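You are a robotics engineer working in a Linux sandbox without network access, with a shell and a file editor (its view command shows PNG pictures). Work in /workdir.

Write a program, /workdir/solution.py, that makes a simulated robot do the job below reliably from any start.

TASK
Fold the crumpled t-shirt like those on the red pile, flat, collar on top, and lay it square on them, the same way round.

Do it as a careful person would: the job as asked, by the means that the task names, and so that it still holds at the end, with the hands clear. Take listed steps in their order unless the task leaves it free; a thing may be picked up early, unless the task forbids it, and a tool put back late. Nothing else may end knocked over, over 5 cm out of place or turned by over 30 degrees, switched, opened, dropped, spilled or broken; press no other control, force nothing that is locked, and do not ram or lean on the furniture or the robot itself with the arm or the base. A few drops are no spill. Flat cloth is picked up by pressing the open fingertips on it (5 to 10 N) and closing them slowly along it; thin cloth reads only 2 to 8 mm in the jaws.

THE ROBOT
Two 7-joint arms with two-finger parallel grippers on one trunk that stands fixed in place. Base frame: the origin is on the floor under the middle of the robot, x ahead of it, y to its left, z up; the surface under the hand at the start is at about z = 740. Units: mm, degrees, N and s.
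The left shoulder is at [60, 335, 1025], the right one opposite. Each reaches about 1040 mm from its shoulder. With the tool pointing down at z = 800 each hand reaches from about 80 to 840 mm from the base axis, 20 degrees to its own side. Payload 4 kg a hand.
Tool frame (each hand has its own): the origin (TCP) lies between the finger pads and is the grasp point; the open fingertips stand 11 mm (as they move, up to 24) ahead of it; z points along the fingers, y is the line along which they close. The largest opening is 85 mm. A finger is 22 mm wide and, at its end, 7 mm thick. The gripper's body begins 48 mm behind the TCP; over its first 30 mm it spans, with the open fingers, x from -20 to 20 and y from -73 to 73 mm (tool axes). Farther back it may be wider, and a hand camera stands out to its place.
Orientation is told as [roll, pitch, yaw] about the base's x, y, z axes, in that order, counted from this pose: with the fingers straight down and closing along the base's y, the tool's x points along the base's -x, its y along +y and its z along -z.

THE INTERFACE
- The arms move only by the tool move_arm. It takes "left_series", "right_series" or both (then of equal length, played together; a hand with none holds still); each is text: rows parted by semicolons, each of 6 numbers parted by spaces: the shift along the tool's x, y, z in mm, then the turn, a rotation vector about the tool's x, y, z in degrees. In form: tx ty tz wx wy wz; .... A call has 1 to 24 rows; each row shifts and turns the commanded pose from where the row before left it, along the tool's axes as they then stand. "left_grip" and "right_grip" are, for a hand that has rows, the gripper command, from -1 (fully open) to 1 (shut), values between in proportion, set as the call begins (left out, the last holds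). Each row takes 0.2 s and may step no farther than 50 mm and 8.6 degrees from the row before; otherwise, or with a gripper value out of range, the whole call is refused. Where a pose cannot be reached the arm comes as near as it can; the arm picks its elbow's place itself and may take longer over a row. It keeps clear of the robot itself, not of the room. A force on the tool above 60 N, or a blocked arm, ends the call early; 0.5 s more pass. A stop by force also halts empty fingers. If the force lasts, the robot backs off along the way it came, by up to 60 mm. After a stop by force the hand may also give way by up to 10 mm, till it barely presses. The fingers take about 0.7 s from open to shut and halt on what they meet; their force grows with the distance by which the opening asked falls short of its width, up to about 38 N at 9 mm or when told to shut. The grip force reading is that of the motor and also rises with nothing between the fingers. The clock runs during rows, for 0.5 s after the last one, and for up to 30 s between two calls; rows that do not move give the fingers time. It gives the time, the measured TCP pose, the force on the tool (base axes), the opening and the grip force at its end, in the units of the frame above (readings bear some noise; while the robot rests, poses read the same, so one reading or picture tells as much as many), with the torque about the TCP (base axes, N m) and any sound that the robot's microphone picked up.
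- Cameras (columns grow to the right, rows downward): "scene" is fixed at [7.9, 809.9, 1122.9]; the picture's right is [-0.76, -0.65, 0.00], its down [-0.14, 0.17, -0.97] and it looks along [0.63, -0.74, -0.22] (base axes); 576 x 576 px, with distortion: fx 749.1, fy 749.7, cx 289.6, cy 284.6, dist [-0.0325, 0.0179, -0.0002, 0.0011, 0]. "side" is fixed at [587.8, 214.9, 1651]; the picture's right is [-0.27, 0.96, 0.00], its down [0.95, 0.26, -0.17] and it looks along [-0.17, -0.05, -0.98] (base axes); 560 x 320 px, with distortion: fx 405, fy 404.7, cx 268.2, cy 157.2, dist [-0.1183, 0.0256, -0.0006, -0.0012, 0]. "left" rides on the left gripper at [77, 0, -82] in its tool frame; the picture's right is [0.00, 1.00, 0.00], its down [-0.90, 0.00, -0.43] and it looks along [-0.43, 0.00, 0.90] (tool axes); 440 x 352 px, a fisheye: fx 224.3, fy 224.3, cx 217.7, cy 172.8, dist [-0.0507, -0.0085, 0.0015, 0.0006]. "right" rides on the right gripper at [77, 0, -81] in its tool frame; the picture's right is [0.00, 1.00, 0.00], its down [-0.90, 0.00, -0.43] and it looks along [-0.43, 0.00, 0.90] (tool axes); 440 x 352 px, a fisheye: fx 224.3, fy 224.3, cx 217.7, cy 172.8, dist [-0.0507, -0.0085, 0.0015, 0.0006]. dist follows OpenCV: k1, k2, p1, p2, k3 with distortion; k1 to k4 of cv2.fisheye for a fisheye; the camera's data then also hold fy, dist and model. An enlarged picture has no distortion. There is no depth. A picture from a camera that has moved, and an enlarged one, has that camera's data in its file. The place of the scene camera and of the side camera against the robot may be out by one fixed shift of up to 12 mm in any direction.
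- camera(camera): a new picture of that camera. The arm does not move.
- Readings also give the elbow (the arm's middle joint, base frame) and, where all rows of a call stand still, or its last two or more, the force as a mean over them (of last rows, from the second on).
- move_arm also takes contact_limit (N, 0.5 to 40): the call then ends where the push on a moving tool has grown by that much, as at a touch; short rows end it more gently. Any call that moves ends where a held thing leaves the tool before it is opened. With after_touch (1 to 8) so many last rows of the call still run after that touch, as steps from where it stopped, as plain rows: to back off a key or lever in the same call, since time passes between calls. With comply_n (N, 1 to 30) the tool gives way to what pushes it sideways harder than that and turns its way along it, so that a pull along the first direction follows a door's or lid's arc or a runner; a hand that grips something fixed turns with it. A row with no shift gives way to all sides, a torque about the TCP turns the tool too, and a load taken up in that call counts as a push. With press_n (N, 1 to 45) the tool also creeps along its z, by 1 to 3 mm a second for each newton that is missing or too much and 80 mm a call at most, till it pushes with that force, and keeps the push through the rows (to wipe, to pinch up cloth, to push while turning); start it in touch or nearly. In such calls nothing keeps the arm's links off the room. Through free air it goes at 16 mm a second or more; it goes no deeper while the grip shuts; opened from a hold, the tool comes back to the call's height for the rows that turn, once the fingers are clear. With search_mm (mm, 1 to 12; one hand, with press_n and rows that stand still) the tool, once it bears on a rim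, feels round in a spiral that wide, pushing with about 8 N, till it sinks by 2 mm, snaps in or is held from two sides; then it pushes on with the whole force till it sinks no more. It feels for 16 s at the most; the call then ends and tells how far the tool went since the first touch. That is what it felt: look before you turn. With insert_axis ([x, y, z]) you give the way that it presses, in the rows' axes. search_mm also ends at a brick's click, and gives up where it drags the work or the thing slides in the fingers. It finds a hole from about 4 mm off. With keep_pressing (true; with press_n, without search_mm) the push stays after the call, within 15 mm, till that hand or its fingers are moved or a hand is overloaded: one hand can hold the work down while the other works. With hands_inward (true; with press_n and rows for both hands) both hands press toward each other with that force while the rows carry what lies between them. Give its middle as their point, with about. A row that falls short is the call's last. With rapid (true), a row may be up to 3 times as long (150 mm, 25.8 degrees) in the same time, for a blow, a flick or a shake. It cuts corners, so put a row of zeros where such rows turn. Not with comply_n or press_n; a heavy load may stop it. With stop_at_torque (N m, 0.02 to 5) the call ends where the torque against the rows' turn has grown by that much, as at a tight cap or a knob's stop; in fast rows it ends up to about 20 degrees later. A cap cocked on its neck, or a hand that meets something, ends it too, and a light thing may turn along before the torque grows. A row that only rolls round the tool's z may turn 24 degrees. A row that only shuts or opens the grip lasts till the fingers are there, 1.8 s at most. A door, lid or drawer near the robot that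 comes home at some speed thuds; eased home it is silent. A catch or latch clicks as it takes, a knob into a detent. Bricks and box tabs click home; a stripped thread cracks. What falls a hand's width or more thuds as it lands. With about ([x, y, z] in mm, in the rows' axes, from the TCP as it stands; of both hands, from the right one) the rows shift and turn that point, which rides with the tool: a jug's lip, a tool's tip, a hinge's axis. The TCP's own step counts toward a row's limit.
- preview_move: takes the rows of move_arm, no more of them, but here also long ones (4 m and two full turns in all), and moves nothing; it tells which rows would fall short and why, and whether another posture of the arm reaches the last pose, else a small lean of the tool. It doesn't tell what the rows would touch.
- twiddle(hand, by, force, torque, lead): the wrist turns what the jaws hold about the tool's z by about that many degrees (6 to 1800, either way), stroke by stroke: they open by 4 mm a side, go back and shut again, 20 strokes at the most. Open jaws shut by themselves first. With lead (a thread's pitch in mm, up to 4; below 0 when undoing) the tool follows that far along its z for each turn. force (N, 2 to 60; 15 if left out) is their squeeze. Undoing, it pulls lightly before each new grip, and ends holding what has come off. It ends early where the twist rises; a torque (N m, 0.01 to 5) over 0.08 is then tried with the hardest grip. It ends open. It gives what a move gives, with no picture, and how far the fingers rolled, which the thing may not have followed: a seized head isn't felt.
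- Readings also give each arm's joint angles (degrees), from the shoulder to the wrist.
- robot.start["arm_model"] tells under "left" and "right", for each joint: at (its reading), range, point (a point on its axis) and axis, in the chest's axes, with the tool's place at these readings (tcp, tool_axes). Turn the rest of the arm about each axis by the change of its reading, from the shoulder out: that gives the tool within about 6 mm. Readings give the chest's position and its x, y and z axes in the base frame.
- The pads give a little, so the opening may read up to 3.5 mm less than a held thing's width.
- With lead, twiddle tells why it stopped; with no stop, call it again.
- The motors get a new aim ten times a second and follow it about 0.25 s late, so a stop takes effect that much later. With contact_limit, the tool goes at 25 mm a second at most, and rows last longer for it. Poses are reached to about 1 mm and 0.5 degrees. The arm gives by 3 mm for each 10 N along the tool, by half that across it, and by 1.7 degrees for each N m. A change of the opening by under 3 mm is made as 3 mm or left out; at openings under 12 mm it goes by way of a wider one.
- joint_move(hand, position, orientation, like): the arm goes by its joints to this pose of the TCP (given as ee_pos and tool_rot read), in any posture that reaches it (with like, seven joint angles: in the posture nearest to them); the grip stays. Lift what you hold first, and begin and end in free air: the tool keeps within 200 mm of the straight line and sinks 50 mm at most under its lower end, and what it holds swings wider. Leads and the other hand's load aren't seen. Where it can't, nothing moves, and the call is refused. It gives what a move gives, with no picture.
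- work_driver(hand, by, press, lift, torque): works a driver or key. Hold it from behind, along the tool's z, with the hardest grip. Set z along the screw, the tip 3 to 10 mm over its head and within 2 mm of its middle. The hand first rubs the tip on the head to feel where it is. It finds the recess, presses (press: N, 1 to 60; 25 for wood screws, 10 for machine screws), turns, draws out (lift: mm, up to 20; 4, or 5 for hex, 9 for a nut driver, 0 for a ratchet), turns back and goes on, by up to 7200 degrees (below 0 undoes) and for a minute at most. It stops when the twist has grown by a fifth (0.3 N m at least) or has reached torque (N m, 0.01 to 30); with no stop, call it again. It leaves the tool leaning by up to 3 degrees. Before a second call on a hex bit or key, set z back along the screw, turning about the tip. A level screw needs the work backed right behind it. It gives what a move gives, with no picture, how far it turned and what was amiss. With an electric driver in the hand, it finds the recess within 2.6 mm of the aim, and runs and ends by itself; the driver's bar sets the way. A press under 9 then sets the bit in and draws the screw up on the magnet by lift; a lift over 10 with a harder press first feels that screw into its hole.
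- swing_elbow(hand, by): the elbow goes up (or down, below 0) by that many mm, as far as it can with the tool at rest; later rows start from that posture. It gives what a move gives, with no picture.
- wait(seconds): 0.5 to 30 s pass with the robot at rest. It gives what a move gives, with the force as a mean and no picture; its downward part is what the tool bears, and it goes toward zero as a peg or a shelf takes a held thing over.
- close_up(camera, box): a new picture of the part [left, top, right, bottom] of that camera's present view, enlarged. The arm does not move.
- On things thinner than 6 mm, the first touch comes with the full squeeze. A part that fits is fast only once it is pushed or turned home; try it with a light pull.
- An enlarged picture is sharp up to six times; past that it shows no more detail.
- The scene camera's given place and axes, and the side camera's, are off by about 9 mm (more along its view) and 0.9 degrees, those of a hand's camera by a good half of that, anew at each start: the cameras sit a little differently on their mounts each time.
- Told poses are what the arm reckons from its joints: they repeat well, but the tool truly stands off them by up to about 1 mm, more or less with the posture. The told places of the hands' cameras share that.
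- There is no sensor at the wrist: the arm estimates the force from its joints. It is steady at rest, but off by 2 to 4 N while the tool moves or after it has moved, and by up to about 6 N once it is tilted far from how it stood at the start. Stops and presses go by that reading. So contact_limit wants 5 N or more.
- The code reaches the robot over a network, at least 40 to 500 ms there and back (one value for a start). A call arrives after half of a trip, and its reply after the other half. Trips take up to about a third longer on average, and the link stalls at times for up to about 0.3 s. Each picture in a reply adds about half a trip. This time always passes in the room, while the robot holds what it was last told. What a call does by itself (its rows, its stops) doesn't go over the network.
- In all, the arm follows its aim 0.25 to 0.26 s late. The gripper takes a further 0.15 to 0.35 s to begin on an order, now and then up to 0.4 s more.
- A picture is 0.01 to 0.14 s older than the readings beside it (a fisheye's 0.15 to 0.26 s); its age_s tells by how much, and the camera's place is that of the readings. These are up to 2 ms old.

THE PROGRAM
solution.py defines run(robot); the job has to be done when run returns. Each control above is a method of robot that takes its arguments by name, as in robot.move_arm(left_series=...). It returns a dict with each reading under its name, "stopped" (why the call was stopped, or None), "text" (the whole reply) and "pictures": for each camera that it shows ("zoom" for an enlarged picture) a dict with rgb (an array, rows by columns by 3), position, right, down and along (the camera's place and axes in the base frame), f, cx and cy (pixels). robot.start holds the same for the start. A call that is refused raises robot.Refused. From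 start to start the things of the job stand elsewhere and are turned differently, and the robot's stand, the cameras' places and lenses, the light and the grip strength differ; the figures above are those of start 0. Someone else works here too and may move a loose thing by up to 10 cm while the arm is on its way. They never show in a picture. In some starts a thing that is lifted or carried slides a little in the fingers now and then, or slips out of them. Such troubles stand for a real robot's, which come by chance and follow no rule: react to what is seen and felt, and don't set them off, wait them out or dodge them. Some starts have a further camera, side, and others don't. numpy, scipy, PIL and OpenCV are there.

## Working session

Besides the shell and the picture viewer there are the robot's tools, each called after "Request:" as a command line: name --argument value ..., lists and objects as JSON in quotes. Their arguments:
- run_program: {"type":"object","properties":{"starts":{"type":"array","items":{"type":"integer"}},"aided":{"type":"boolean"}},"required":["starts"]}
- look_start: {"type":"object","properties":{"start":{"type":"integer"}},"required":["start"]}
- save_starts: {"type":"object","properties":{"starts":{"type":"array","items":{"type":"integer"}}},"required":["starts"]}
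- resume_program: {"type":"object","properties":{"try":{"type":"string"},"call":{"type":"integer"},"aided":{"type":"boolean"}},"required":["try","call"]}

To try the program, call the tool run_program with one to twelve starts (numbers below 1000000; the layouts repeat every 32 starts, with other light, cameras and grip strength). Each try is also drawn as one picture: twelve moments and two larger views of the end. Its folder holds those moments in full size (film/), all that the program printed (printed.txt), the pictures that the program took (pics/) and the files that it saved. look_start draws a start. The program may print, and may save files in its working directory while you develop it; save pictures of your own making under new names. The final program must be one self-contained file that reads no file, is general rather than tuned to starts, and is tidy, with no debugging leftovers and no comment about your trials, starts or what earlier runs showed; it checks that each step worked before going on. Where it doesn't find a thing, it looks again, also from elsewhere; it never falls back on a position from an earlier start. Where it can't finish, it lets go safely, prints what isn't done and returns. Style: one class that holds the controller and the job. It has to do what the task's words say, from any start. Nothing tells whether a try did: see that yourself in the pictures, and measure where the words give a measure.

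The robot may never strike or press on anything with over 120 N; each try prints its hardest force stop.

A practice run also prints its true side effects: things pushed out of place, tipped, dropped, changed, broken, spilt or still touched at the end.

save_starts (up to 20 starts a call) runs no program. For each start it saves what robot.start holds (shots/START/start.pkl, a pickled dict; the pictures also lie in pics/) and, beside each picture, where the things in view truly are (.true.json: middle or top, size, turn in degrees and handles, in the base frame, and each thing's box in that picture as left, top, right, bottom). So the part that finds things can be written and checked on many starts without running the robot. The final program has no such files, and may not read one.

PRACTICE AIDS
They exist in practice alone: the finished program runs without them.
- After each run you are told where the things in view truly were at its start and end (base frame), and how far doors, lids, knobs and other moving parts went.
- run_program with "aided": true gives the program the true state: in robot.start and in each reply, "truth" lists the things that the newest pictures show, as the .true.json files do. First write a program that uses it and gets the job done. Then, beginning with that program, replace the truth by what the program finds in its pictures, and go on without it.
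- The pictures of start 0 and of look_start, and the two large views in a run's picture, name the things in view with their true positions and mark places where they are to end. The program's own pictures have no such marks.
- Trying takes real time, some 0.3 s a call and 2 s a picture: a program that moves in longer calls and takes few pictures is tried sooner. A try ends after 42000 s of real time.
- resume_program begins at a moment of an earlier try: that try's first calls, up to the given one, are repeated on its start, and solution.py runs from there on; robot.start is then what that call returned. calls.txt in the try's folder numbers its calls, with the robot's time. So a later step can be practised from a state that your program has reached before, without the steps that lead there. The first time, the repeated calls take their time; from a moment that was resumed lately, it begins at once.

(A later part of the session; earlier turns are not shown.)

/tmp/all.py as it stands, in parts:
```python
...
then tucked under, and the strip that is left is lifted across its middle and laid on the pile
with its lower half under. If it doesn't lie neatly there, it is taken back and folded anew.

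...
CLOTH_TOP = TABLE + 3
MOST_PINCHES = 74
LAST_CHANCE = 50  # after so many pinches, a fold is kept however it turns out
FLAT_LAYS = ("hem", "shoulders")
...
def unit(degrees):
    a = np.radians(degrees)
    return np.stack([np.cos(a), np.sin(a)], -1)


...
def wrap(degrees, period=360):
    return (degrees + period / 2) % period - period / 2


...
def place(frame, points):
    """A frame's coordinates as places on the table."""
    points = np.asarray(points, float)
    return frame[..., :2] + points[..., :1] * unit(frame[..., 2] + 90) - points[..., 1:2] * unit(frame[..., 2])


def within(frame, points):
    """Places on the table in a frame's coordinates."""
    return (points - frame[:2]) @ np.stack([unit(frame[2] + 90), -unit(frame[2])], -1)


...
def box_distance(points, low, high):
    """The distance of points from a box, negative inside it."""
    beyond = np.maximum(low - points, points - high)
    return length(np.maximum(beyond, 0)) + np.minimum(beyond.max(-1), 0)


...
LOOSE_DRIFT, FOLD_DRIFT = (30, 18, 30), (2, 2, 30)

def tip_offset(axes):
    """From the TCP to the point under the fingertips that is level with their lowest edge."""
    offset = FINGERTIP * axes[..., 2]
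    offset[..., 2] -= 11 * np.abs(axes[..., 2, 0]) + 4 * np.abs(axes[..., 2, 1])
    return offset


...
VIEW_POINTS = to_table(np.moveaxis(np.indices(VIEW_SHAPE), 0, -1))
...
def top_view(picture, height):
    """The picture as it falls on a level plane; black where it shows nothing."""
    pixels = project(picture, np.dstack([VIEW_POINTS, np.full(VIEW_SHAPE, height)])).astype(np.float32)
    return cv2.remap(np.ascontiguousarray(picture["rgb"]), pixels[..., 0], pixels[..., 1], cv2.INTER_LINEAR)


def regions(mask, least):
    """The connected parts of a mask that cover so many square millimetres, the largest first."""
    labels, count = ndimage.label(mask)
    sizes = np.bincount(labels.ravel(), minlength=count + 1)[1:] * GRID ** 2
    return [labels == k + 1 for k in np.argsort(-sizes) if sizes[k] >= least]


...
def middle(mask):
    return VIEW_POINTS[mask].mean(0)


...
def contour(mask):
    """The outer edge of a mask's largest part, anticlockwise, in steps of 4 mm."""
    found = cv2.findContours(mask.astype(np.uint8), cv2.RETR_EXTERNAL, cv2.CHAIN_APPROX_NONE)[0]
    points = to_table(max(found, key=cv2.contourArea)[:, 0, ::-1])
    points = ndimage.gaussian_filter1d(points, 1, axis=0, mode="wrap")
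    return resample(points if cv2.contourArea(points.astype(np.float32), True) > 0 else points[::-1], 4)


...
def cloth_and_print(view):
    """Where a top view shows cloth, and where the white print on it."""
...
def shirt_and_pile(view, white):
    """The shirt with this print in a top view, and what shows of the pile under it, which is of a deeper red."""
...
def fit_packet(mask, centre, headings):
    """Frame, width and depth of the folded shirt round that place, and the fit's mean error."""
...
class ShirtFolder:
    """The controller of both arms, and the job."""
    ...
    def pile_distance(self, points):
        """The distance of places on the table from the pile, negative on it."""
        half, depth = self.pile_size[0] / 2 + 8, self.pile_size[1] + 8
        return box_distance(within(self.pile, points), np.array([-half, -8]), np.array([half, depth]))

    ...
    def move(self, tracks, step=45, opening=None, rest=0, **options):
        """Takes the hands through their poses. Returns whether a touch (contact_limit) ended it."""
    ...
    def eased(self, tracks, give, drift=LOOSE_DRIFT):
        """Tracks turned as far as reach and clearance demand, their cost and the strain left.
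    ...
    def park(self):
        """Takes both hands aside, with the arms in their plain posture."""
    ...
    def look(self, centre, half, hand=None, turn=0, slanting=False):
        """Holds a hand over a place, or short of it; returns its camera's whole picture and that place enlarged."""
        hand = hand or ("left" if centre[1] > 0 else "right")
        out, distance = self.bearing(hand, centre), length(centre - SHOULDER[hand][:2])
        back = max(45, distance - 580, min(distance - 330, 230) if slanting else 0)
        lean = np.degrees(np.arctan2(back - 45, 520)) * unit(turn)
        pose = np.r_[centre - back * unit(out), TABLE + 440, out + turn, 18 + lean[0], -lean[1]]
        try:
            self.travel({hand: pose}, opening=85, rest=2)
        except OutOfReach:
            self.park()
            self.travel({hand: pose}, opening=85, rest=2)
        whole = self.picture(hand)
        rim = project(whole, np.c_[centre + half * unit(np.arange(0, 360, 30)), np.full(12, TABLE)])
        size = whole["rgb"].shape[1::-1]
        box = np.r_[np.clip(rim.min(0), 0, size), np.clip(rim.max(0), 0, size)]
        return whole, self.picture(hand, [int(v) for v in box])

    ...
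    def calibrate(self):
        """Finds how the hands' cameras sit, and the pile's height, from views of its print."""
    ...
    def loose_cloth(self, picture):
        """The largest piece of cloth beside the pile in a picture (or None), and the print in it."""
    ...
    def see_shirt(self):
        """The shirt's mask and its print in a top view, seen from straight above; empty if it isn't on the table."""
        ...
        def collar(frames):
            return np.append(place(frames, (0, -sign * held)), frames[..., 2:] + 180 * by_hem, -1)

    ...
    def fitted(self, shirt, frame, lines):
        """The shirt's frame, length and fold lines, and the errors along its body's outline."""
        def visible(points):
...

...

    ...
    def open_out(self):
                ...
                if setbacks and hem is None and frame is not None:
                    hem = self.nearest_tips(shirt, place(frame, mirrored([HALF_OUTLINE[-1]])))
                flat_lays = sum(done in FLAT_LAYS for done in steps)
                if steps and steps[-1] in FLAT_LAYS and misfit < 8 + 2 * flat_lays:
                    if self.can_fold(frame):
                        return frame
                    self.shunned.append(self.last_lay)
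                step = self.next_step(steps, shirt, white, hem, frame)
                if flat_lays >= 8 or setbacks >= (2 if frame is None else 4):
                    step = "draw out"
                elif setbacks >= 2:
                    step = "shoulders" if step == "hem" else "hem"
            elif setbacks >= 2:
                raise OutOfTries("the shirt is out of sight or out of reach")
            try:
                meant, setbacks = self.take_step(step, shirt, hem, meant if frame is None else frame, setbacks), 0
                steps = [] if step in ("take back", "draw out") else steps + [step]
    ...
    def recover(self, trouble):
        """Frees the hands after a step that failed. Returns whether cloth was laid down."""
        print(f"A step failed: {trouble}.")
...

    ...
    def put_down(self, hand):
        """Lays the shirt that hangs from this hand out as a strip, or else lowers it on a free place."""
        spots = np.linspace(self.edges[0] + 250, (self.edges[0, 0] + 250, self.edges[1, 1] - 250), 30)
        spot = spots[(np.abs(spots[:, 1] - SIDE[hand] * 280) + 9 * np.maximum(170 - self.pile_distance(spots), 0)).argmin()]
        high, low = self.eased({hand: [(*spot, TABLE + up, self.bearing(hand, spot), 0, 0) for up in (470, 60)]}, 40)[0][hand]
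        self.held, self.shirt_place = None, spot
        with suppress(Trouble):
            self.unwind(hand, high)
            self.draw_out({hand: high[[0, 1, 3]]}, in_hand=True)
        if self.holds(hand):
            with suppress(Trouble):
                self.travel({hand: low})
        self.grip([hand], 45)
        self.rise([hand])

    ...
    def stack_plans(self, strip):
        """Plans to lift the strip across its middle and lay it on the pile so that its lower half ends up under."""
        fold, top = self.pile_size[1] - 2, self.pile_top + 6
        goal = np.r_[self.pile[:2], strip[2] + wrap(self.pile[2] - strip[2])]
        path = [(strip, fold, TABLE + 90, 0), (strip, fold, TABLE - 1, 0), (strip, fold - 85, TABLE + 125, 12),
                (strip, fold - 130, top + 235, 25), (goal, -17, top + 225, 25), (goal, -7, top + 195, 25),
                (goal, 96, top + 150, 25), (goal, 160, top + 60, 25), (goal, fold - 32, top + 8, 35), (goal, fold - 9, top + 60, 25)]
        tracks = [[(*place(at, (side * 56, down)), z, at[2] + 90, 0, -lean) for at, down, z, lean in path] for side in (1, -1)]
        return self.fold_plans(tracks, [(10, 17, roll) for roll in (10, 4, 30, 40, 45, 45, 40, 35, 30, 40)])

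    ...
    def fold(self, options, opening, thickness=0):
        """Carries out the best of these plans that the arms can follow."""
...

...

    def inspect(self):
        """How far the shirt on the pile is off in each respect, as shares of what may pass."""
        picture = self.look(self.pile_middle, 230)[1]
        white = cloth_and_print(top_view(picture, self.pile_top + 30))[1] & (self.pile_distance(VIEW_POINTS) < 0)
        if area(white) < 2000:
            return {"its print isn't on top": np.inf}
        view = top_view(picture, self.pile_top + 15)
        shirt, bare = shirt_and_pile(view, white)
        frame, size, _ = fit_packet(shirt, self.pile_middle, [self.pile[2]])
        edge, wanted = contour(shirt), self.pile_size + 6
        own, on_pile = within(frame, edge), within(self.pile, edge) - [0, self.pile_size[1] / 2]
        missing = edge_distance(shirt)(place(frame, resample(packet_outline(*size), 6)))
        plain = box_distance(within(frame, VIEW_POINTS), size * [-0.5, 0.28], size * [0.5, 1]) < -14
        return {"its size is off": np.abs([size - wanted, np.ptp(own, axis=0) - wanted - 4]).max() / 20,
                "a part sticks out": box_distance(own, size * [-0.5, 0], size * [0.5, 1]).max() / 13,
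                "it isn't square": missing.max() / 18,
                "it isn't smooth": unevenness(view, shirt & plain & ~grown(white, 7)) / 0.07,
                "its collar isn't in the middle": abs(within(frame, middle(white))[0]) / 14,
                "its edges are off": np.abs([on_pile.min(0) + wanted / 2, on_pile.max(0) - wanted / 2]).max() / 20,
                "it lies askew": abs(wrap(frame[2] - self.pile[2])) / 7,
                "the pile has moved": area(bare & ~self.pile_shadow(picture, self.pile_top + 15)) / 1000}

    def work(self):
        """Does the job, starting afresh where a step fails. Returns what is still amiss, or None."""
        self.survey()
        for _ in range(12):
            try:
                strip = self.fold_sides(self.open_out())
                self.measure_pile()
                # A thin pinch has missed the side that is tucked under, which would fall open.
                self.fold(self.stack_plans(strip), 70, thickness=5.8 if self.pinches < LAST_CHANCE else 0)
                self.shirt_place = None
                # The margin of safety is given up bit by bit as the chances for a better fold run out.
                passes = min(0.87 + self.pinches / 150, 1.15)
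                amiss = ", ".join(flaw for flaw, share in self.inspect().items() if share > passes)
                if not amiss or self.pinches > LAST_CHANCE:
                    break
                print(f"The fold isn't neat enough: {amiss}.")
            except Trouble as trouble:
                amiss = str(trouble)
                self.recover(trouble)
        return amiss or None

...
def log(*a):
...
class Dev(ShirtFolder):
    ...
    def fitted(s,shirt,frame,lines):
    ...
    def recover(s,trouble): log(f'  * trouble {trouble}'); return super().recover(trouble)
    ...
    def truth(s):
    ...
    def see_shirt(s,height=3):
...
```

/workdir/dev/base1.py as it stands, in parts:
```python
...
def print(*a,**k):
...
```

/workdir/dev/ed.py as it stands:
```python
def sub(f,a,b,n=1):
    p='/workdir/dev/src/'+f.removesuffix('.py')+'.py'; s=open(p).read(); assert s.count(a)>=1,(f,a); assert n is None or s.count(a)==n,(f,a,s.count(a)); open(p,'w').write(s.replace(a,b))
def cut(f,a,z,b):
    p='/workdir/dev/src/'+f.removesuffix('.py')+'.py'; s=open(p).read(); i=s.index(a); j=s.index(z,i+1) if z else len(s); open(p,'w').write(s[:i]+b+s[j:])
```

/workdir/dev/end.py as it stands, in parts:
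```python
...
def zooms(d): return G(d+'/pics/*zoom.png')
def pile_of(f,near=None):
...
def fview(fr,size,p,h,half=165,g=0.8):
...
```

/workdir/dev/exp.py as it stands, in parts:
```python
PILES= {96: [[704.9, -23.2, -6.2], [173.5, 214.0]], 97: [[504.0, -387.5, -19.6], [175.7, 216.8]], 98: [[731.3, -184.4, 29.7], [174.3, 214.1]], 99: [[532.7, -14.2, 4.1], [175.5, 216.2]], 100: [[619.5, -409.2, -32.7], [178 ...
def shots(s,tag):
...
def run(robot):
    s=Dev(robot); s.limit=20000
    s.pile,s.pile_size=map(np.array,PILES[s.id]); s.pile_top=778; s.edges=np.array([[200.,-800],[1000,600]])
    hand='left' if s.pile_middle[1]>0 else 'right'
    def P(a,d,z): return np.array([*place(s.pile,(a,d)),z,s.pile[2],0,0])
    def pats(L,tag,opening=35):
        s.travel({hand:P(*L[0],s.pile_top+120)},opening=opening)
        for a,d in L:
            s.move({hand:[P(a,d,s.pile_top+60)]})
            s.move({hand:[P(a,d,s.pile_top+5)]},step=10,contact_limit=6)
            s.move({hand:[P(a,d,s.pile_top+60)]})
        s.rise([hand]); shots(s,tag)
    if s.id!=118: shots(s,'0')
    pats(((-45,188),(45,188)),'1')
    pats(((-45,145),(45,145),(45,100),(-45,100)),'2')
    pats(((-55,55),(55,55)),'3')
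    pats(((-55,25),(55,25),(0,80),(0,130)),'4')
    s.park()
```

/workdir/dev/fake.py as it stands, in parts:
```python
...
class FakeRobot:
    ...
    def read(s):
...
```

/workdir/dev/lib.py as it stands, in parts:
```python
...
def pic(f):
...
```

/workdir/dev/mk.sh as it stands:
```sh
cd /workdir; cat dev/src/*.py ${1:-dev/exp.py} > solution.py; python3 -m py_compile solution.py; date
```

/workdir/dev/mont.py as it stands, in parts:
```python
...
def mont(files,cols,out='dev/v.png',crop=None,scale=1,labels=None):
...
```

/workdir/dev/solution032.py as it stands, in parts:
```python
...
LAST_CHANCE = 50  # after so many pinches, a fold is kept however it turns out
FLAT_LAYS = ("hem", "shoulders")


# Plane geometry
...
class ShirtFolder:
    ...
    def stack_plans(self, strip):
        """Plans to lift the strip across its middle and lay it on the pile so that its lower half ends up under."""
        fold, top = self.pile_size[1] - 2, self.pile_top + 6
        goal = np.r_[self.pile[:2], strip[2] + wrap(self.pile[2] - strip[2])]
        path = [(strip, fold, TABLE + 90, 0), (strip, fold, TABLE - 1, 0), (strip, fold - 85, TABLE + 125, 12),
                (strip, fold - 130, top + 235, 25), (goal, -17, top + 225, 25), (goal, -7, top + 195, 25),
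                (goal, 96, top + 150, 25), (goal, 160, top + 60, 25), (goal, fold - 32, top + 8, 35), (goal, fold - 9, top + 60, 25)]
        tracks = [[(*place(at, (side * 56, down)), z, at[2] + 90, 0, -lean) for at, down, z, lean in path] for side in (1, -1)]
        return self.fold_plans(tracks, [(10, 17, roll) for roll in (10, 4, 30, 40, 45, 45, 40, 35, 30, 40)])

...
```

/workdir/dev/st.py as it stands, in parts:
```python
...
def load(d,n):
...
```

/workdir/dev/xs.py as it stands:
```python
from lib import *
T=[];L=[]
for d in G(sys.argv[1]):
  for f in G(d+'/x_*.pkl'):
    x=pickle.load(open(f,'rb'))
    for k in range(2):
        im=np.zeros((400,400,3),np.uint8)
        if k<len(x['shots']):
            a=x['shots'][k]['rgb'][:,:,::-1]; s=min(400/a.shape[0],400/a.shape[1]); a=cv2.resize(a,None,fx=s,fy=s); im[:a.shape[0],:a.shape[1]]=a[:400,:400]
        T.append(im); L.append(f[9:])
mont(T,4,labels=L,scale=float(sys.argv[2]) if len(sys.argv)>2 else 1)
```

View /workdir/dev/v.png

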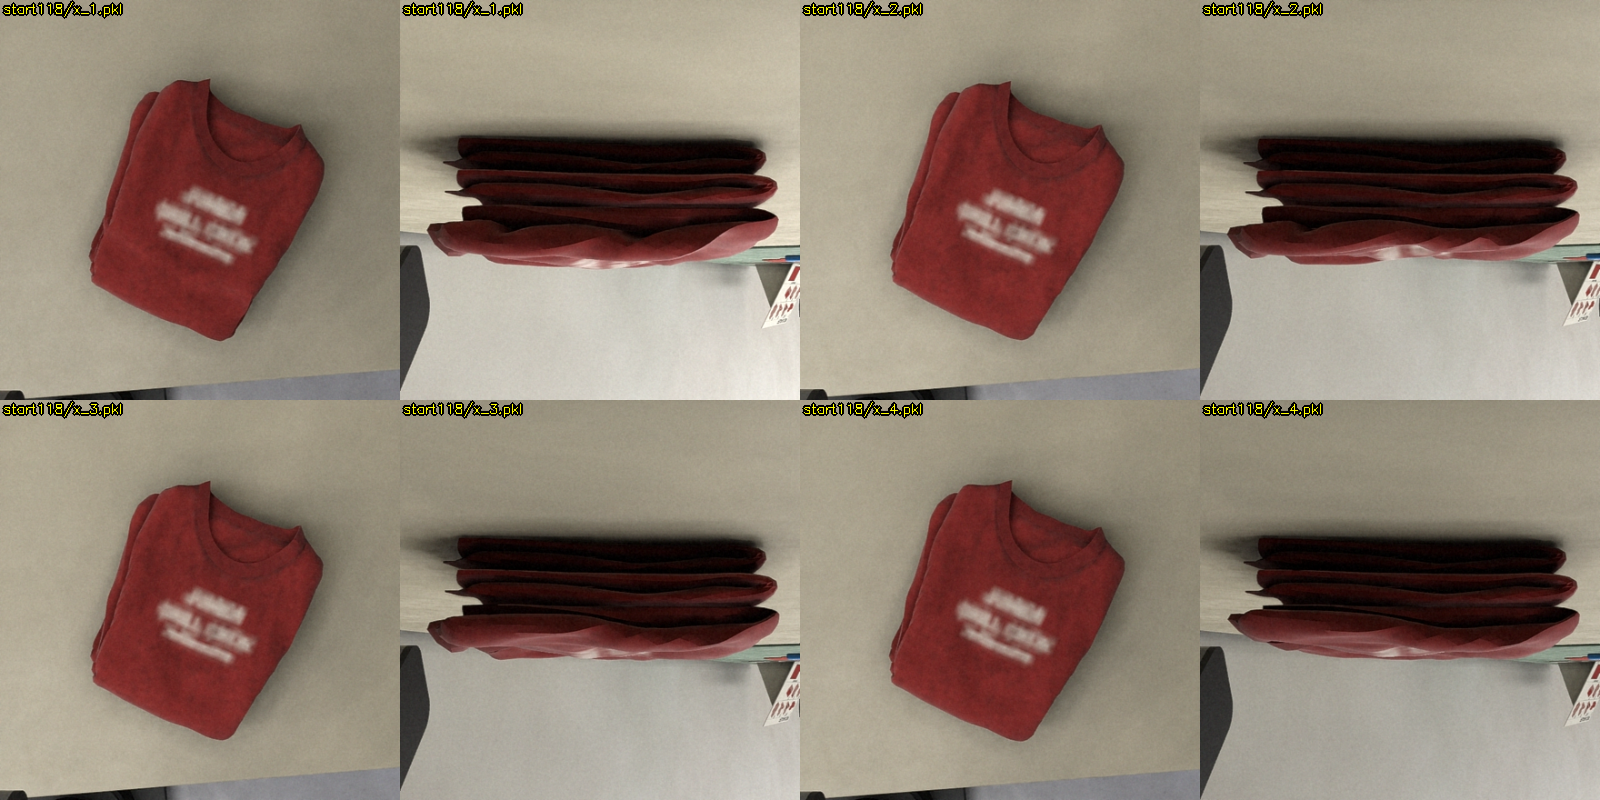

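```bash
cd /workdir/dev && cat > t2.py <<'E'
from ed import *
sub('a_head','MOST_PINCHES = 74','MOST_PINCHES = 96')
sub('a_head','LAST_CHANCE = 50','LAST_CHANCE = 72')
sub('a_head','''with its lower half under. If it doesn't lie neatly there, it is taken back and folded anew.''','''with its lower half under. There it is patted flat; if it doesn't lie neatly, it is taken back
and folded anew.''')
sub('e_job','flat_lays >= 8','flat_lays >= 6')
sub('e_job','fold, top = self.pile_size[1] - 2, self.pile_top + 6','fold, top = self.pile_size[1], self.pile_top + 6')
sub('e_job','for _ in range(12):','for _ in range(16):')
sub('e_job','''    def inspect(self):''','''    def pat_flat(self):
        """Pats the shirt on the pile down, from the pleat that the fingers left at its fold up to its collar."""
        hand = nearer_hand(self.pile_middle)
        self.park()
        for down, across in itertools.product(np.linspace(self.pile_size[1] - 27, 28, 5), (-50, 50, 0)):
            track = [(*place(self.pile, (across, down)), self.pile_top + up, self.pile[2], 0, 0) for up in (70, 5)]
            over, on = self.eased({hand: track}, (20, 40, 0), FOLD_DRIFT)[0][hand]
            with suppress(OutOfReach):
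                self.move({hand: [over]}, opening=35)
                self.move({hand: [on]}, step=10, contact_limit=7)
                self.move({hand: [over]})

    def inspect(self):''')
sub('e_job','''                self.shirt_place = None
                # The margin''','''                self.shirt_place = None
                self.pat_flat()
                # The margin''')
sub('e_job','self.pile_top + 30','self.pile_top + 25')
sub('e_job','self.pile_top + 15','self.pile_top + 13',2)
sub('c_ctl','''hand = hand or ("left" if centre[1] > 0 else "right")''','hand = hand or nearer_hand(centre)')
sub('a_head','''def tip_offset(axes):''','''def nearer_hand(point):
    return "left" if point[1] > 0 else "right"


def tip_offset(axes):''')
E
python3 t2.py && cd .. && cat > dev/patchk.py <<'E'
from lib import *
exec(open('/workdir/dev/piles.txt').read())
class R: start={}
for k,(p,z) in PILES.items():
    s=ShirtFolder(R); s.pile,s.pile_size=np.array(p),np.array(z); s.pile_top=778; s.edges=np.array([[200.,-600],[1000,600]])
    hand=nearer_hand(s.pile_middle); o=[]; t=time.time()
    for down, across in itertools.product(np.linspace(s.pile_size[1] - 27, 28, 5), (-50, 50, 0)):
        track = [(*place(s.pile, (across, down)), s.pile_top + up, s.pile[2], 0, 0) for up in (70, 5)]
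        r=s.eased({hand: track}, (20, 40, 0), FOLD_DRIFT); q=r[0][hand]; o.append((r[2],q[1,3]-s.pile[2],q[1,4]))
    print(k,p,hand,np.abs(o).max(0),round(time.time()-t,1))
E
python3 dev/patchk.py; cat dev/smoke.py | head -30
```

```text
96 [704.9, -23.2, -6.2] right [0.  0.1 4. ] 0.5
97 [504.0, -387.5, -19.6] right [0.  0.  6.1] 0.5
98 [731.3, -184.4, 29.7] right [0. 0. 0.] 0.6
99 [532.7, -14.2, 4.1] right [0. 0. 0.] 0.6
100 [619.5, -409.2, -32.7] right [0. 0. 0.] 0.6
101 [704.5, -198.1, -3.9] right [0. 0. 0.] 0.6
102 [741.4, -141.0, -32.0] right [0.  0.3 7.4] 0.5
103 [726.9, 77.2, -21.5] left [0. 0. 0.] 0.4
104 [617.4, -384.5, -22.4] right [0. 0. 0.] 0.3
105 [501.6, 41.5, -27.1] left [0. 0. 0.] 0.3
106 [594.9, 18.0, -5.2] left [0. 0. 0.] 0.2
107 [645.2, -397.4, 22.2] right [0. 0. 0.] 0.3
108 [582.5, -319.7, -0.3] right [0. 0. 0.] 0.3
109 [508.2, -309.5, 1.6] right [0.  0.  4.4] 0.3
110 [504.0, 113.9, 1.5] left [0. 0. 0.] 0.4
111 [578.4, 100.5, 17.3] left [0. 0. 0.] 0.5
112 [706.0, -435.0, 10.1] right [0. 0. 0.] 0.3
113 [745.8, -217.0, 28.7] right [0. 0. 0.] 0.3
114 [528.4, -47.7, 15.1] right [0. 0. 0.] 0.3
115 [602.6, -269.1, 23.8] right [0. 0. 0.] 0.3
116 [827.3, -307.3, -27.9] right [ 0.   0.6 14.1] 0.2
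117 [648.1, 90.6, -23.9] left [0. 0. 0.] 0.3
118 [557.1, -426.4, -31.3] right [0. 0. 0.] 0.3
119 [598.3, -355.1, 19.7] right [0. 0. 0.] 0.3
from fake import *
class T(Off):
    def see_shirt(s,height=3): return s.script.pop(0)
    def pinch(s,plan,opening,thickness=0): return ShirtFolder.pinch(s,plan,opening,thickness)
b=T(FakeRobot()).setup('runs/020_start16',7); sh,wh=b.loose_cloth(b.pic)
def st(d,n,h=3): o=Off(FakeRobot()).setup(d,n); return o.loose_cloth(o.pic)
b.script=[st('runs/020_start16',n) for n in (6,7,8,9)]; b.held=None
f=b.open_out(); print(f,b.shirt_length)
f=b.fold_sides(f); print(f,b.shirt_length)
b.fold(b.stack_plans(f),70,2); print(b.res[-4:])
b.robot.w['left']=3.; b.state=b.robot.read(); print(b.let_go(),b.shirt_place)
b.take_back()
for f in G('runs/02[69]_*/final*.pkl'):
    s=pickle.load(open(f,'rb')); b=T(FakeRobot()); vars(b).update({k:s[k] for k in('pile','pile_size','pile_top','edges')}); b.look=lambda *a:(None,s['shots'][0]); print(f[9:],{k[-9:]:round(float(v),2) for k,v in b.inspect().items()})
```

```bash
cd /workdir/dev && cat > t2.py <<'E'
from ed import *
cut('e_job','    def pat_flat(self):','    def inspect(self):','''    def pat_flat(self):
        """Pats the shirt on the pile down, from the pleat that the fingers left at its fold up to its collar."""
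        hand, yaw = nearer_hand(self.pile_middle), wrap(self.pile[2], 180)
        try:
            self.park()
            for down, across in itertools.product(np.linspace(self.pile_size[1] - 27, 28, 5), (-50, 50)):
                track = [(*place(self.pile, (across, down)), self.pile_top + up, yaw, 0, 0) for up in (70, 5)]
                over, on = self.eased({hand: track}, (20, 40, 0), FOLD_DRIFT)[0][hand]
                self.move({hand: [over]}, opening=35)
                self.move({hand: [on]}, step=10, contact_limit=7)
                self.move({hand: [over]})
        except Trouble as trouble:
            self.recover(trouble)

''')
E
python3 t2.py && cd .. && python3 - <<'E'
s=open('/workdir/dev/exp.py').read()
i=s.index("    if s.id!=118")
s=s[:i]+'''    s.shirt_place=None
    def insp(): log('  * INSPECT',{k[-10:]:round(float(v),2) for k,v in ShirtFolder.inspect(s).items()})
    insp(); shots(s,'0')
    s.pat_flat(); insp(); shots(s,'1')
    pats(((0,170),(0,125),(0,80)),'2'); insp()
    s.park()
'''
open('/workdir/dev/exp.py','w').write(s)
E
sh dev/mk.sh
```

```text
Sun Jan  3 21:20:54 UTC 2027
```

Request:
resume_program --try "032_start113" --call 174 --aided true

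```text
start 113: the program ran to its end; ended at 553 s after 54 calls; force stops 0; side effects: none; picture: runs/035_start113/film.png
truly, at the start (base frame, mm): red kids t-shirt middle [576.0, 70.0, 766.0], its own corners (two of the hem, then the upper outer ends) [[594.0, 65.0, 741.0], [554.0, 119.0, 741.0], [529.0, 153.0, 745.0], [649.0, 4.0, 741.0]], the middle of its top edge [564.0, 184.0, 741.0], 24% lying open; folded kids t-shirt middle [651.0, -276.0, 771.0], turned -61.0 degrees; folded kids t-shirt middle [657.0, -272.0, 750.0], turned -63.0 degrees
truly, at the end (base frame, mm): red kids t-shirt middle [649.0, -279.0, 793.0], its own corners (two of the hem, then the upper outer ends) [[732.0, -202.0, 790.0], [759.0, -258.0, 791.0], [686.0, -208.0, 792.0], [701.0, -294.0, 796.0]], the middle of its top edge [739.0, -237.0, 791.0], 26% lying open; folded kids t-shirt middle [651.0, -276.0, 771.0], turned -61.0 degrees; folded kids t-shirt middle [657.0, -272.0, 750.0], turned -63.0 degrees
```

```bash
cd /workdir && grep -E 'truth|SHOT|PILE|side view|INSP|trouble|Trace|Error' runs/035_start113/log.txt; grep 'pat_flat' runs/035_start113/log.txt | grep -E ' 7r' | sed 's/stopped in.*asked; the/STOP/' | cut -c1-130;  python3 dev/xs.py 'runs/035_*' 1
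```

```text
  * INSPECT {'ize is off': 0.57, 'sticks out': 0.74, "n't square": 0.69, "n't smooth": 0.7, 'the middle': 0.42, 'es are off': 0.64, 'lies askew': 0.37, ' has moved': 0.0}
SHOT 0
   truth {'centre': [649.0, -279.0, 794.0], 'corners': [[528.0, -262.0, 801.0], [600.0, -391.0, 801.0], [775.0, -321.0, 797.0], [687.0, -154.0, 801.0]], 'top_z': 819.0, 'own_corners': [[732.0, -203.0, 790.0], [759.0, -258.0, 793.0], [685.0, -208.0, 792.0], [699.0, -291.0, 795.0]], 'lies_open': 0.26, 'neck': [741.0, -238.0, 793.0]}
  * PILE True [ 651. -276.  -61.] was None
side view the right hand fell short
  * INSPECT {'ize is off': 0.57, 'sticks out': 0.74, "n't square": 0.82, "n't smooth": 0.56, 'the middle': 0.29, 'es are off': 0.7, 'lies askew': 0.38, ' has moved': 0.0}
SHOT 1
   truth {'centre': [649.0, -279.0, 793.0], 'corners': [[524.0, -262.0, 793.0], [595.0, -393.0, 784.0], [773.0, -329.0, 791.0], [702.0, -157.0, 788.0]], 'top_z': 810.0, 'own_corners': [[732.0, -202.0, 790.0], [759.0, -258.0, 791.0], [686.0, -208.0, 792.0], [701.0, -294.0, 796.0]], 'lies_open': 0.26, 'neck': [739.0, -237.0, 791.0]}
Traceback (most recent call last):
[   39] #14 t=481.0 pat_flat 7r STOP  R[604,-351,790,29,0,0] F[-1.1,1.0,2.9] w35.6 q[-12,47,-17,83,16,53,19]
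[   69] #17 t=487.6 pat_flat 7r STOP  R[557,-264,789,29,0,0] F[-1.5,1.7,4.2] w35.6 q[-2,42,-16,93,15,46,9]
[  108] #20 t=493.4 pat_flat 7r STOP  R[640,-332,791,29,0,0] F[-0.8,0.7,3.0] w35.6 q[-8,50,-15,74,14,57,19]
[  145] #23 t=499.1 pat_flat 7r STOP  R[592,-244,791,29,0,0] F[-2.2,1.3,3.6] w35.6 q[0,46,-15,84,14,52,9]
[  178] #26 t=505.6 pat_flat 7r STOP  R[676,-313,791,29,0,0] F[-2.6,1.9,3.7] w35.6 q[-5,55,-14,64,13,62,20]
[  210] #29 t=512.0 pat_flat 7r STOP  R[627,-224,791,29,0,0] F[-2.2,1.2,3.9] w35.3 q[4,50,-13,75,12,57,10]
[  240] #32 t=517.8 pat_flat 7r STOP  R[712,-293,792,29,0,0] F[-1.2,2.0,2.0] w35.6 q[-2,60,-13,53,12,68,20]
[  271] #35 t=523.6 pat_flat 7r STOP  R[663,-206,791,29,0,0] F[0.1,2.6,6.0] w35.3 q[6,54,-12,64,11,62,10]
[  302] #38 t=529.4 pat_flat 7r STOP  R[746,-274,789,29,0,0] F[-0.3,1.7,3.3] w35.6 q[2,66,-11,38,11,76,20]
[  346] #41 t=535.4 pat_flat 7r STOP  R[697,-186,787,29,0,0] F[-0.1,0.8,3.7] w35.6 q[8,60,-11,52,10,68,12]
```

View /workdir/dev/v.png

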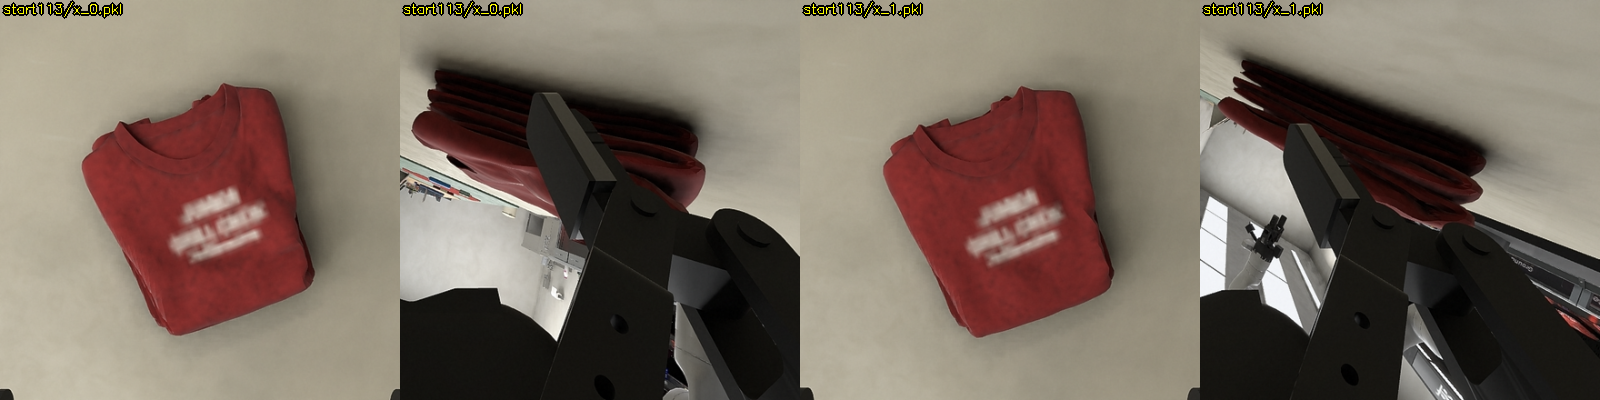

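```bash
cd /workdir && tail -22 runs/035_start113/log.txt | cut -c1-220
```

```text
[  365] #49 t=544.4 shots>travel 7r  L[430,620,1020,30,0,0] F[-0.4,-1.9,0.1] w85.1 q[2,35,72,80,-33,88,37] R[775,-497,1041,-86,-53,65] F[1.2,2.3,-0.1] w85.1 q[-43,72,-25,25,-51,91,-16]
[  367] #50 t=546.9 shots>travel 4r  L[430,620,1020,30,0,0] F[-0.6,-1.1,0.2] w85.1 q[2,35,72,80,-33,88,38] R[774,-495,806,-102,-59,28] F[-0.1,1.1,0.3] w85.1 q[-39,86,-17,21,-46,88,-41]
[  371] #53 t=551.6 shots 6r  R[773,-493,1036,-102,-59,28] F[1.2,2.6,-2.0] w85.1 q[-37,76,2,2,-67,103,-65]
[  372] #54 t=553.3 pats>travel 8r  L[430,620,1020,30,0,0] F[-0.4,-1.2,0.4] w35.3 q[2,35,72,80,-33,88,38] R[773,-494,1036,-102,-59,28] F[1.2,2.5,-2.0] w35.3 q[-37,76,2,2,-67,103,-65]
      ! right hand out of reach, approached as far as the arm can: row 1 (row 1: joint 4 at its end (1 is at the shoulder); short by 45.0 mm and 18.0 degrees)
Traceback (most recent call last):
  File "solution.py", line 1500, in run
    try: f(robot)
         ~^^^^^^^
  File "solution.py", line 1535, in run
    pats(((0,170),(0,125),(0,80)),'2'); insp()
    ~~~~^^^^^^^^^^^^^^^^^^^^^^^^^^^^^^
  File "solution.py", line 1525, in pats
    s.travel({hand:P(*L[0],s.pile_top+120)},opening=opening)
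    ~~~~~~~~^^^^^^^^^^^^^^^^^^^^^^^^^^^^^^^^^^^^^^^^^^^^^^^^
  File "solution.py", line 702, in travel
    self.move(tracks, step=135, **options)
    ~~~~~~~~~^^^^^^^^^^^^^^^^^^^^^^^^^^^^^
  File "solution.py", line 650, in move
    raise OutOfReach(f"the {hand} hand fell short")
<run_path>.OutOfReach: the right hand fell short
```

```bash
cd /workdir && cat dev/wp.py; cat > dev/sq.py <<'E'
from end import *
def prof(mask,fr,ys):
    o=within(fr,VIEW_POINTS[mask]); return np.array([[o[np.abs(o[:,1]-y)<3,0].max()+1,1-o[np.abs(o[:,1]-y)<3,0].min()] if (np.abs(o[:,1]-y)<3).any() else [0,0] for y in ys])
def fill(mask):
    r=cv2.minAreaRect(contour(mask).astype(np.float32)); return cv2.contourArea(contour(mask).astype(np.float32))/(r[1][0]*r[1][1]),np.sort(r[1]).round()
A=[];S=[];T=[];L=[]
for d in G(sys.argv[1]):
    if 'Not done' in open(d+'/printed.txt').read(): continue
    Z=zooms(d); f0=pile_of(Z[7]); mid=lambda f:place(f[0],(0,f[1][1]/2)); f1=pile_of(Z[-2],mid(f0)) or f0; p=pic(Z[-1])
    fr,size=f1[:2]; view=top_view(p,797); box=box_distance(within(fr,VIEW_POINTS),np.array([-95,0]),np.array([95,225]))
    white=cloth_and_print(view)[1]&(box<0); shirt,bare=shirt_and_pile(view,white); own,sz,_=fit_packet(shirt,mid(f1),[fr[2]])
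    pm=regions(cloth_and_print(top_view(pic(Z[-2]),776))[0]&(box<25),0)[0]
    w=prof(shirt,own,[40,70,100,130,160,190,205]).sum(1); A.append(w)
    class R: start={}
    s=ShirtFolder(R); s.pile,s.pile_size,s.pile_top=fr,size,779; s.edges=np.array([[100.,-900],[1000,900]])
    q=pic(Z[-3]); m,wh=s.loose_cloth(q)
    r=cv2.minAreaRect(contour(m).astype(np.float32)); a=r[2]+(0 if r[1][0]>r[1][1] else 90)
    if (middle(wh)-r[0])@unit(a)<0: a+=180
    sf=np.r_[r[0]+max(r[1])/2*unit(a),a]; sw=prof(m,sf,[40,80,120,160,200,240,280,320,360,400]); S.append(sw.sum(1))
    print(d[9:],'fill %.2f'%fill(shirt)[0],fill(shirt)[1],'pile %.2f'%fill(pm)[0],w.round(),'strip',sw.sum(1).round())
    T.append(fview(sf,np.array([170,430.]),q,745,half=240,g=1.2)[:,100:300]); L.append(d[14:])
print(np.mean(A,0),np.mean(S,0)); mont(T,8,labels=L)
E
python3 dev/sq.py 'runs/03[12]_*'
```

```text
from cal import *
R=[]
for d in G(sys.argv[1]):
    Z=zooms(d); f0=pile_of(Z[7]); mid=lambda f:place(f[0],(0,f[1][1]/2))
    for a,b in finals(d):
        v=top_view(pic(Z[Z.index(a)-1]),747); c,w=cloth_and_print(v); c&=length(VIEW_POINTS-mid(f0))>0
        parts=[m for m in regions(c,30000) if length(middle(m)-mid(f0))>120]
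        if not parts: continue
        m=parts[0]; P=VIEW_POINTS[m]; u=np.linalg.svd(P-P.mean(0),full_matrices=False)[2][0]; u*=np.sign(u@(middle(w&m)-P.mean(0)))
        o=within(np.r_[P.mean(0),heading(u)],P); o[:,1]-=o[:,1].min()
        sw=[np.ptp(o[(o[:,1]>y)&(o[:,1]<y+20),0]) for y in(30,110,200,300,385)]
        fr,size=pile_of(a,mid(f0))[:2]; view=top_view(pic(b),797)
        white=cloth_and_print(view)[1]&(box_distance(within(fr,VIEW_POINTS),np.array([-95,0]),np.array([95,225]))<0)
        q=within(fr,VIEW_POINTS[shirt_and_pile(view,white)[0]]); fw=[np.ptp(q[(q[:,1]>y)&(q[:,1]<y+20),0]) for y in(30,110,180)]
        R.append(sw+[o[:,1].max()]+fw+[np.ptp(q[:,1]),wrap(heading(u)-fr[2])]); print(d[9:],b.split('/')[-1][:4],np.round(R[-1]).astype(int))
R=np.array(R); print(R.mean(0),R.std(0)); np.set_printoptions(precision=2); print(np.corrcoef(R.T)[6])
start96 fill 0.86 [191. 212.] pile 0.92 [193. 189. 184. 175. 167. 161. 151.] strip [166. 164. 160. 159. 159. 157. 158. 156. 153. 161.]
start97 fill 0.88 [182. 221.] pile 0.92 [182. 180. 178. 160. 172. 168. 165.] strip [151. 149. 149. 149. 147. 147. 151. 151. 154. 155.]
start98 fill 0.87 [179. 214.] pile 0.92 [181. 180. 175. 157. 168. 161. 148.] strip [165. 160. 155. 153. 153. 153. 155. 157. 158. 159.]
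start99 fill 0.85 [190. 217.] pile 0.91 [185. 187. 181. 175. 167. 165. 163.] strip [164. 163. 162. 164. 167. 169. 170. 172. 172. 168.]
start100 fill 0.89 [190. 225.] pile 0.93 [191. 192. 186. 179. 175. 171. 171.] strip [162. 162. 158. 158. 160. 164. 168. 168. 168. 168.]
start101 fill 0.89 [188. 215.] pile 0.92 [189. 185. 183. 177. 173. 165. 155.] strip [161. 160. 159. 159. 162. 162. 169. 170. 171. 172.]
start102 fill 0.85 [198. 217.] pile 0.92 [200. 195. 188. 180. 170. 164. 158.] strip [168. 168. 166. 164. 167. 168. 173. 176. 174. 170.]
start103 fill 0.89 [195. 226.] pile 0.92 [196. 195. 191. 187. 183. 177. 177.] strip [179. 182. 176. 174. 173. 173. 173. 173. 173. 172.]
start104 fill 0.87 [191. 217.] pile 0.92 [191. 190. 184. 176. 168. 167. 158.] strip [159. 163. 161. 162. 161. 161. 161. 161. 161. 163.]
start105 fill 0.86 [196. 222.] pile 0.92 [191. 195. 190. 182. 173. 168. 163.] strip [160. 168. 164. 164. 165. 164. 165. 167. 170. 173.]
start106 fill 0.84 [181. 209.] pile 0.92 [182. 181. 171. 166. 164. 156.   6.] strip [160. 159. 165. 159. 157. 158. 163. 168. 172. 177.]
start107 fill 0.92 [177. 213.] pile 0.92 [177. 180. 177. 174. 168. 164. 153.] strip [154. 154. 162. 146. 146. 148. 150. 154. 154. 158.]
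start108 fill 0.87 [180. 213.] pile 0.93 [182. 182. 176. 166. 164. 146. 150.] strip [152. 154. 154. 152. 150. 154. 156. 158. 160. 160.]
start109 fill 0.86 [198. 213.] pile 0.93 [198. 196. 190. 182. 170. 164. 160.] strip [170. 168. 164. 164. 164. 166. 170. 176. 180. 180.]
start110 fill 0.86 [177. 218.] pile 0.92 [180. 174. 168. 166. 166. 162. 154.] strip [156. 153. 151. 151. 154. 156. 160. 161. 163. 166.]
start112 fill 0.87 [197. 218.] pile 0.92 [194. 196. 192. 185. 175. 168. 169.] strip [176. 172. 172. 168. 172. 173. 171. 173. 173. 175.]
start113 fill 0.87 [194. 212.] pile 0.92 [197. 193. 183. 174. 167. 167. 156.] strip [158. 162. 154. 152. 152. 152. 158. 158. 158. 160.]
start114 fill 0.85 [198. 217.] pile 0.92 [200. 194. 188. 178. 172. 168. 164.] strip [165. 169. 167. 165. 167. 165. 165. 163. 163. 161.]
start115 fill 0.88 [186. 216.] pile 0.92 [187. 187. 180. 175. 170. 168. 162.] strip [164. 163. 164. 163. 165. 166. 167. 168. 167. 168.]
start116 fill 0.89 [183. 217.] pile 0.92 [184. 181. 176. 171. 168. 168. 168.] strip [167. 167. 162. 161. 162. 162. 163. 165. 166. 171.]
start117 fill 0.87 [182. 216.] pile 0.92 [185. 182. 167. 169. 167. 152. 154.] strip [153. 153. 149. 150. 152. 153. 154. 154. 156. 155.]
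start118 fill 0.86 [191. 220.] pile 0.92 [189. 189. 186. 179. 169. 167. 157.] strip [158. 158. 156. 156. 158. 160. 162. 168. 168. 168.]
start119 fill 0.89 [182. 217.] pile 0.92 [186. 181. 179. 175. 169. 163. 158.] strip [160. 159. 156. 155. 152. 159. 164. 168. 172. 176.]
[188.7 187.1 181.3 174.2 169.8 164.3 153.1] [162.  162.1 160.3 158.6 159.4 160.5 162.9 164.6 165.6 166.8]
```

View /workdir/dev/v.png

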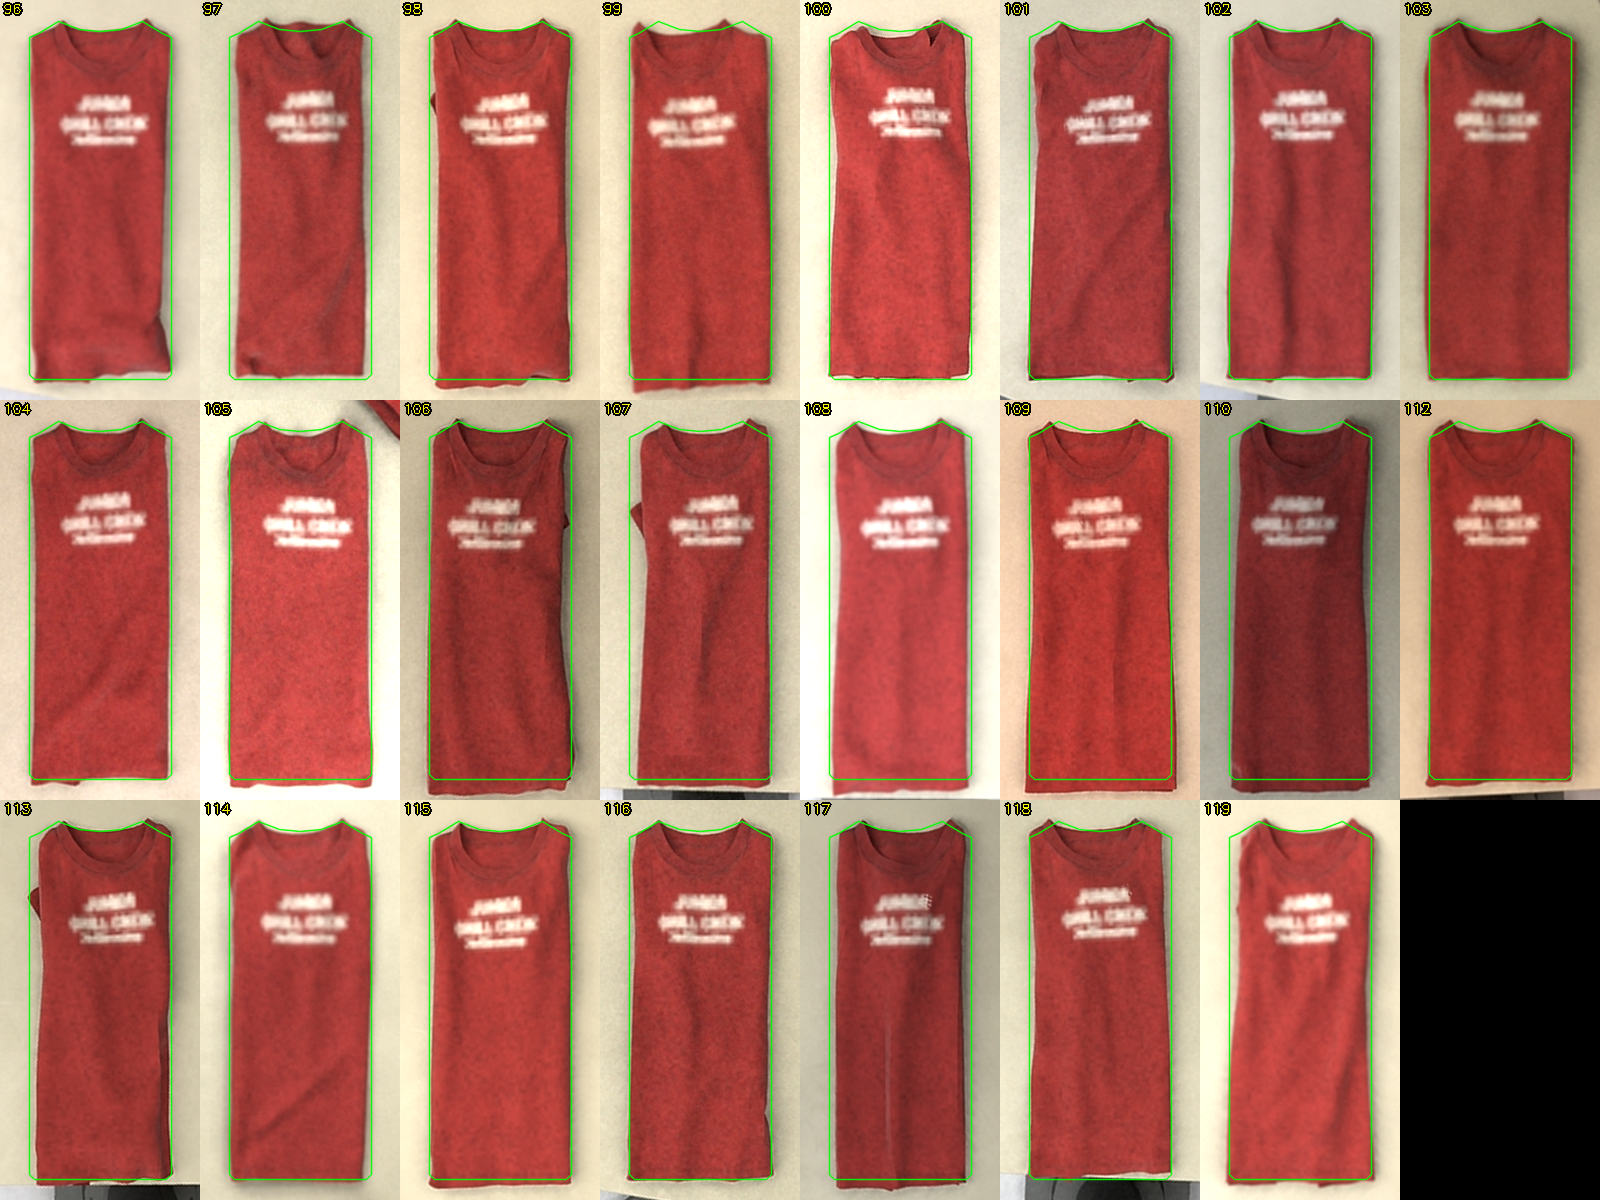

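```bash
cd /workdir && tail -26 runs/032_start113/calls.txt | tr '\n' ';'; cd dev && cat > t2.py <<'E'
from ed import *
sub('a_head','FLAT_LAYS = ("hem", "shoulders")\n','FLAT_LAYS = ("hem", "shoulders")\nSTACK_PINCH = 56  # how far from its middle line each hand takes the strip\n')
sub('e_job','(side * 56, down)','(side * STACK_PINCH, down)')
E
python3 t2.py; cd ..; python3 - <<'E'
s=open('/workdir/dev/piles.txt').read()+'''
STACK_PINCH=36
def prof(mask,fr,ys):
    o=within(fr,VIEW_POINTS[mask]); return np.array([np.ptp(o[np.abs(o[:,1]-y)<3,0])+2 if (np.abs(o[:,1]-y)<3).any() else 0 for y in ys]).round()
def fill(mask):
    r=cv2.minAreaRect(contour(mask).astype(np.float32)); return round(cv2.contourArea(contour(mask).astype(np.float32))/(r[1][0]*r[1][1]),3),np.sort(r[1]).round()
def shots(s,tag):
    log('  * INSPECT',tag,{k[-10:]:round(float(v),2) for k,v in ShirtFolder.inspect(s).items()}); p=s.last[1]; t=s.truth()
    view=top_view(p,797); white=cloth_and_print(view)[1]&(s.pile_distance(VIEW_POINTS)<0); shirt,bare=shirt_and_pile(view,white); own,sz,_=fit_packet(shirt,s.pile_middle,[s.pile[2]])
    log('  * SHAPE',fill(shirt),prof(shirt,own,[40,70,100,130,160,190,205]))
    pickle.dump({'shots':[p],'truth':t,'pile':s.pile,'size':s.pile_size},open(f'x_{tag}.pkl','wb'))
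@guarded
def run(robot):
    s=Dev(robot); s.limit=20000
    s.pile,s.pile_size=map(np.array,PILES[s.id]); s.pile_top=778; s.edges=np.array([[200.,-600],[1000,600]])
    s.calibrate(); s.shirt_place=None
    m,wh=s.see_shirt()
    r=cv2.minAreaRect(contour(m).astype(np.float32)); a=r[2]+(0 if r[1][0]>r[1][1] else 90)
    if (middle(wh)-r[0])@unit(a)<0: a+=180
    frame,s.shirt_length,lines,_=s.fitted(m,np.r_[r[0]+max(r[1])/2*unit(a),wrap(a)],{1:80,-1:80})
    strip=np.r_[place(frame, ((lines[1] - lines[-1]) / 2, 0)), frame[2]]
    s.fold(s.stack_plans(strip),70,5.8); s.shirt_place=None
    shots(s,'0'); s.pat_flat(); shots(s,'1'); s.park()
'''
open('/workdir/dev/exp.py','w').write(s)
E
cat > dev/xs.py <<'E'
from end import *
T=[];L=[]
for d in G(sys.argv[1]):
  for f in G(d+'/x_*.pkl'):
    x=pickle.load(open(f,'rb')); T.append(fview(x['pile'],x['size'],x['shots'][0],797,half=150)); L.append(f[5:])
mont(T,4,labels=L,scale=float(sys.argv[2]) if len(sys.argv)>2 else 1)
E
sh dev/mk.sh
```

```text
149 400.3 s move_arm;150 402.1 s move_arm;151 406.0 s move_arm;152 406.1 s camera;153 406.3 s close_up;154 409.4 s move_arm;155 409.6 s camera;156 409.8 s close_up;157 414.2 s move_arm;158 419.3 s joint_move;159 428.1 s joint_move;160 429.4 s move_arm;161 429.5 s preview_move;162 430.5 s move_arm;163 433.4 s move_arm;164 437.0 s move_arm;165 442.6 s move_arm;166 444.6 s move_arm;167 447.6 s move_arm;168 448.9 s move_arm;169 450.8 s move_arm;170 455.5 s move_arm;171 455.6 s camera;172 455.8 s close_up;173 457.7 s move_arm;174 459.4 s move_arm;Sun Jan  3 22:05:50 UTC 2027
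```

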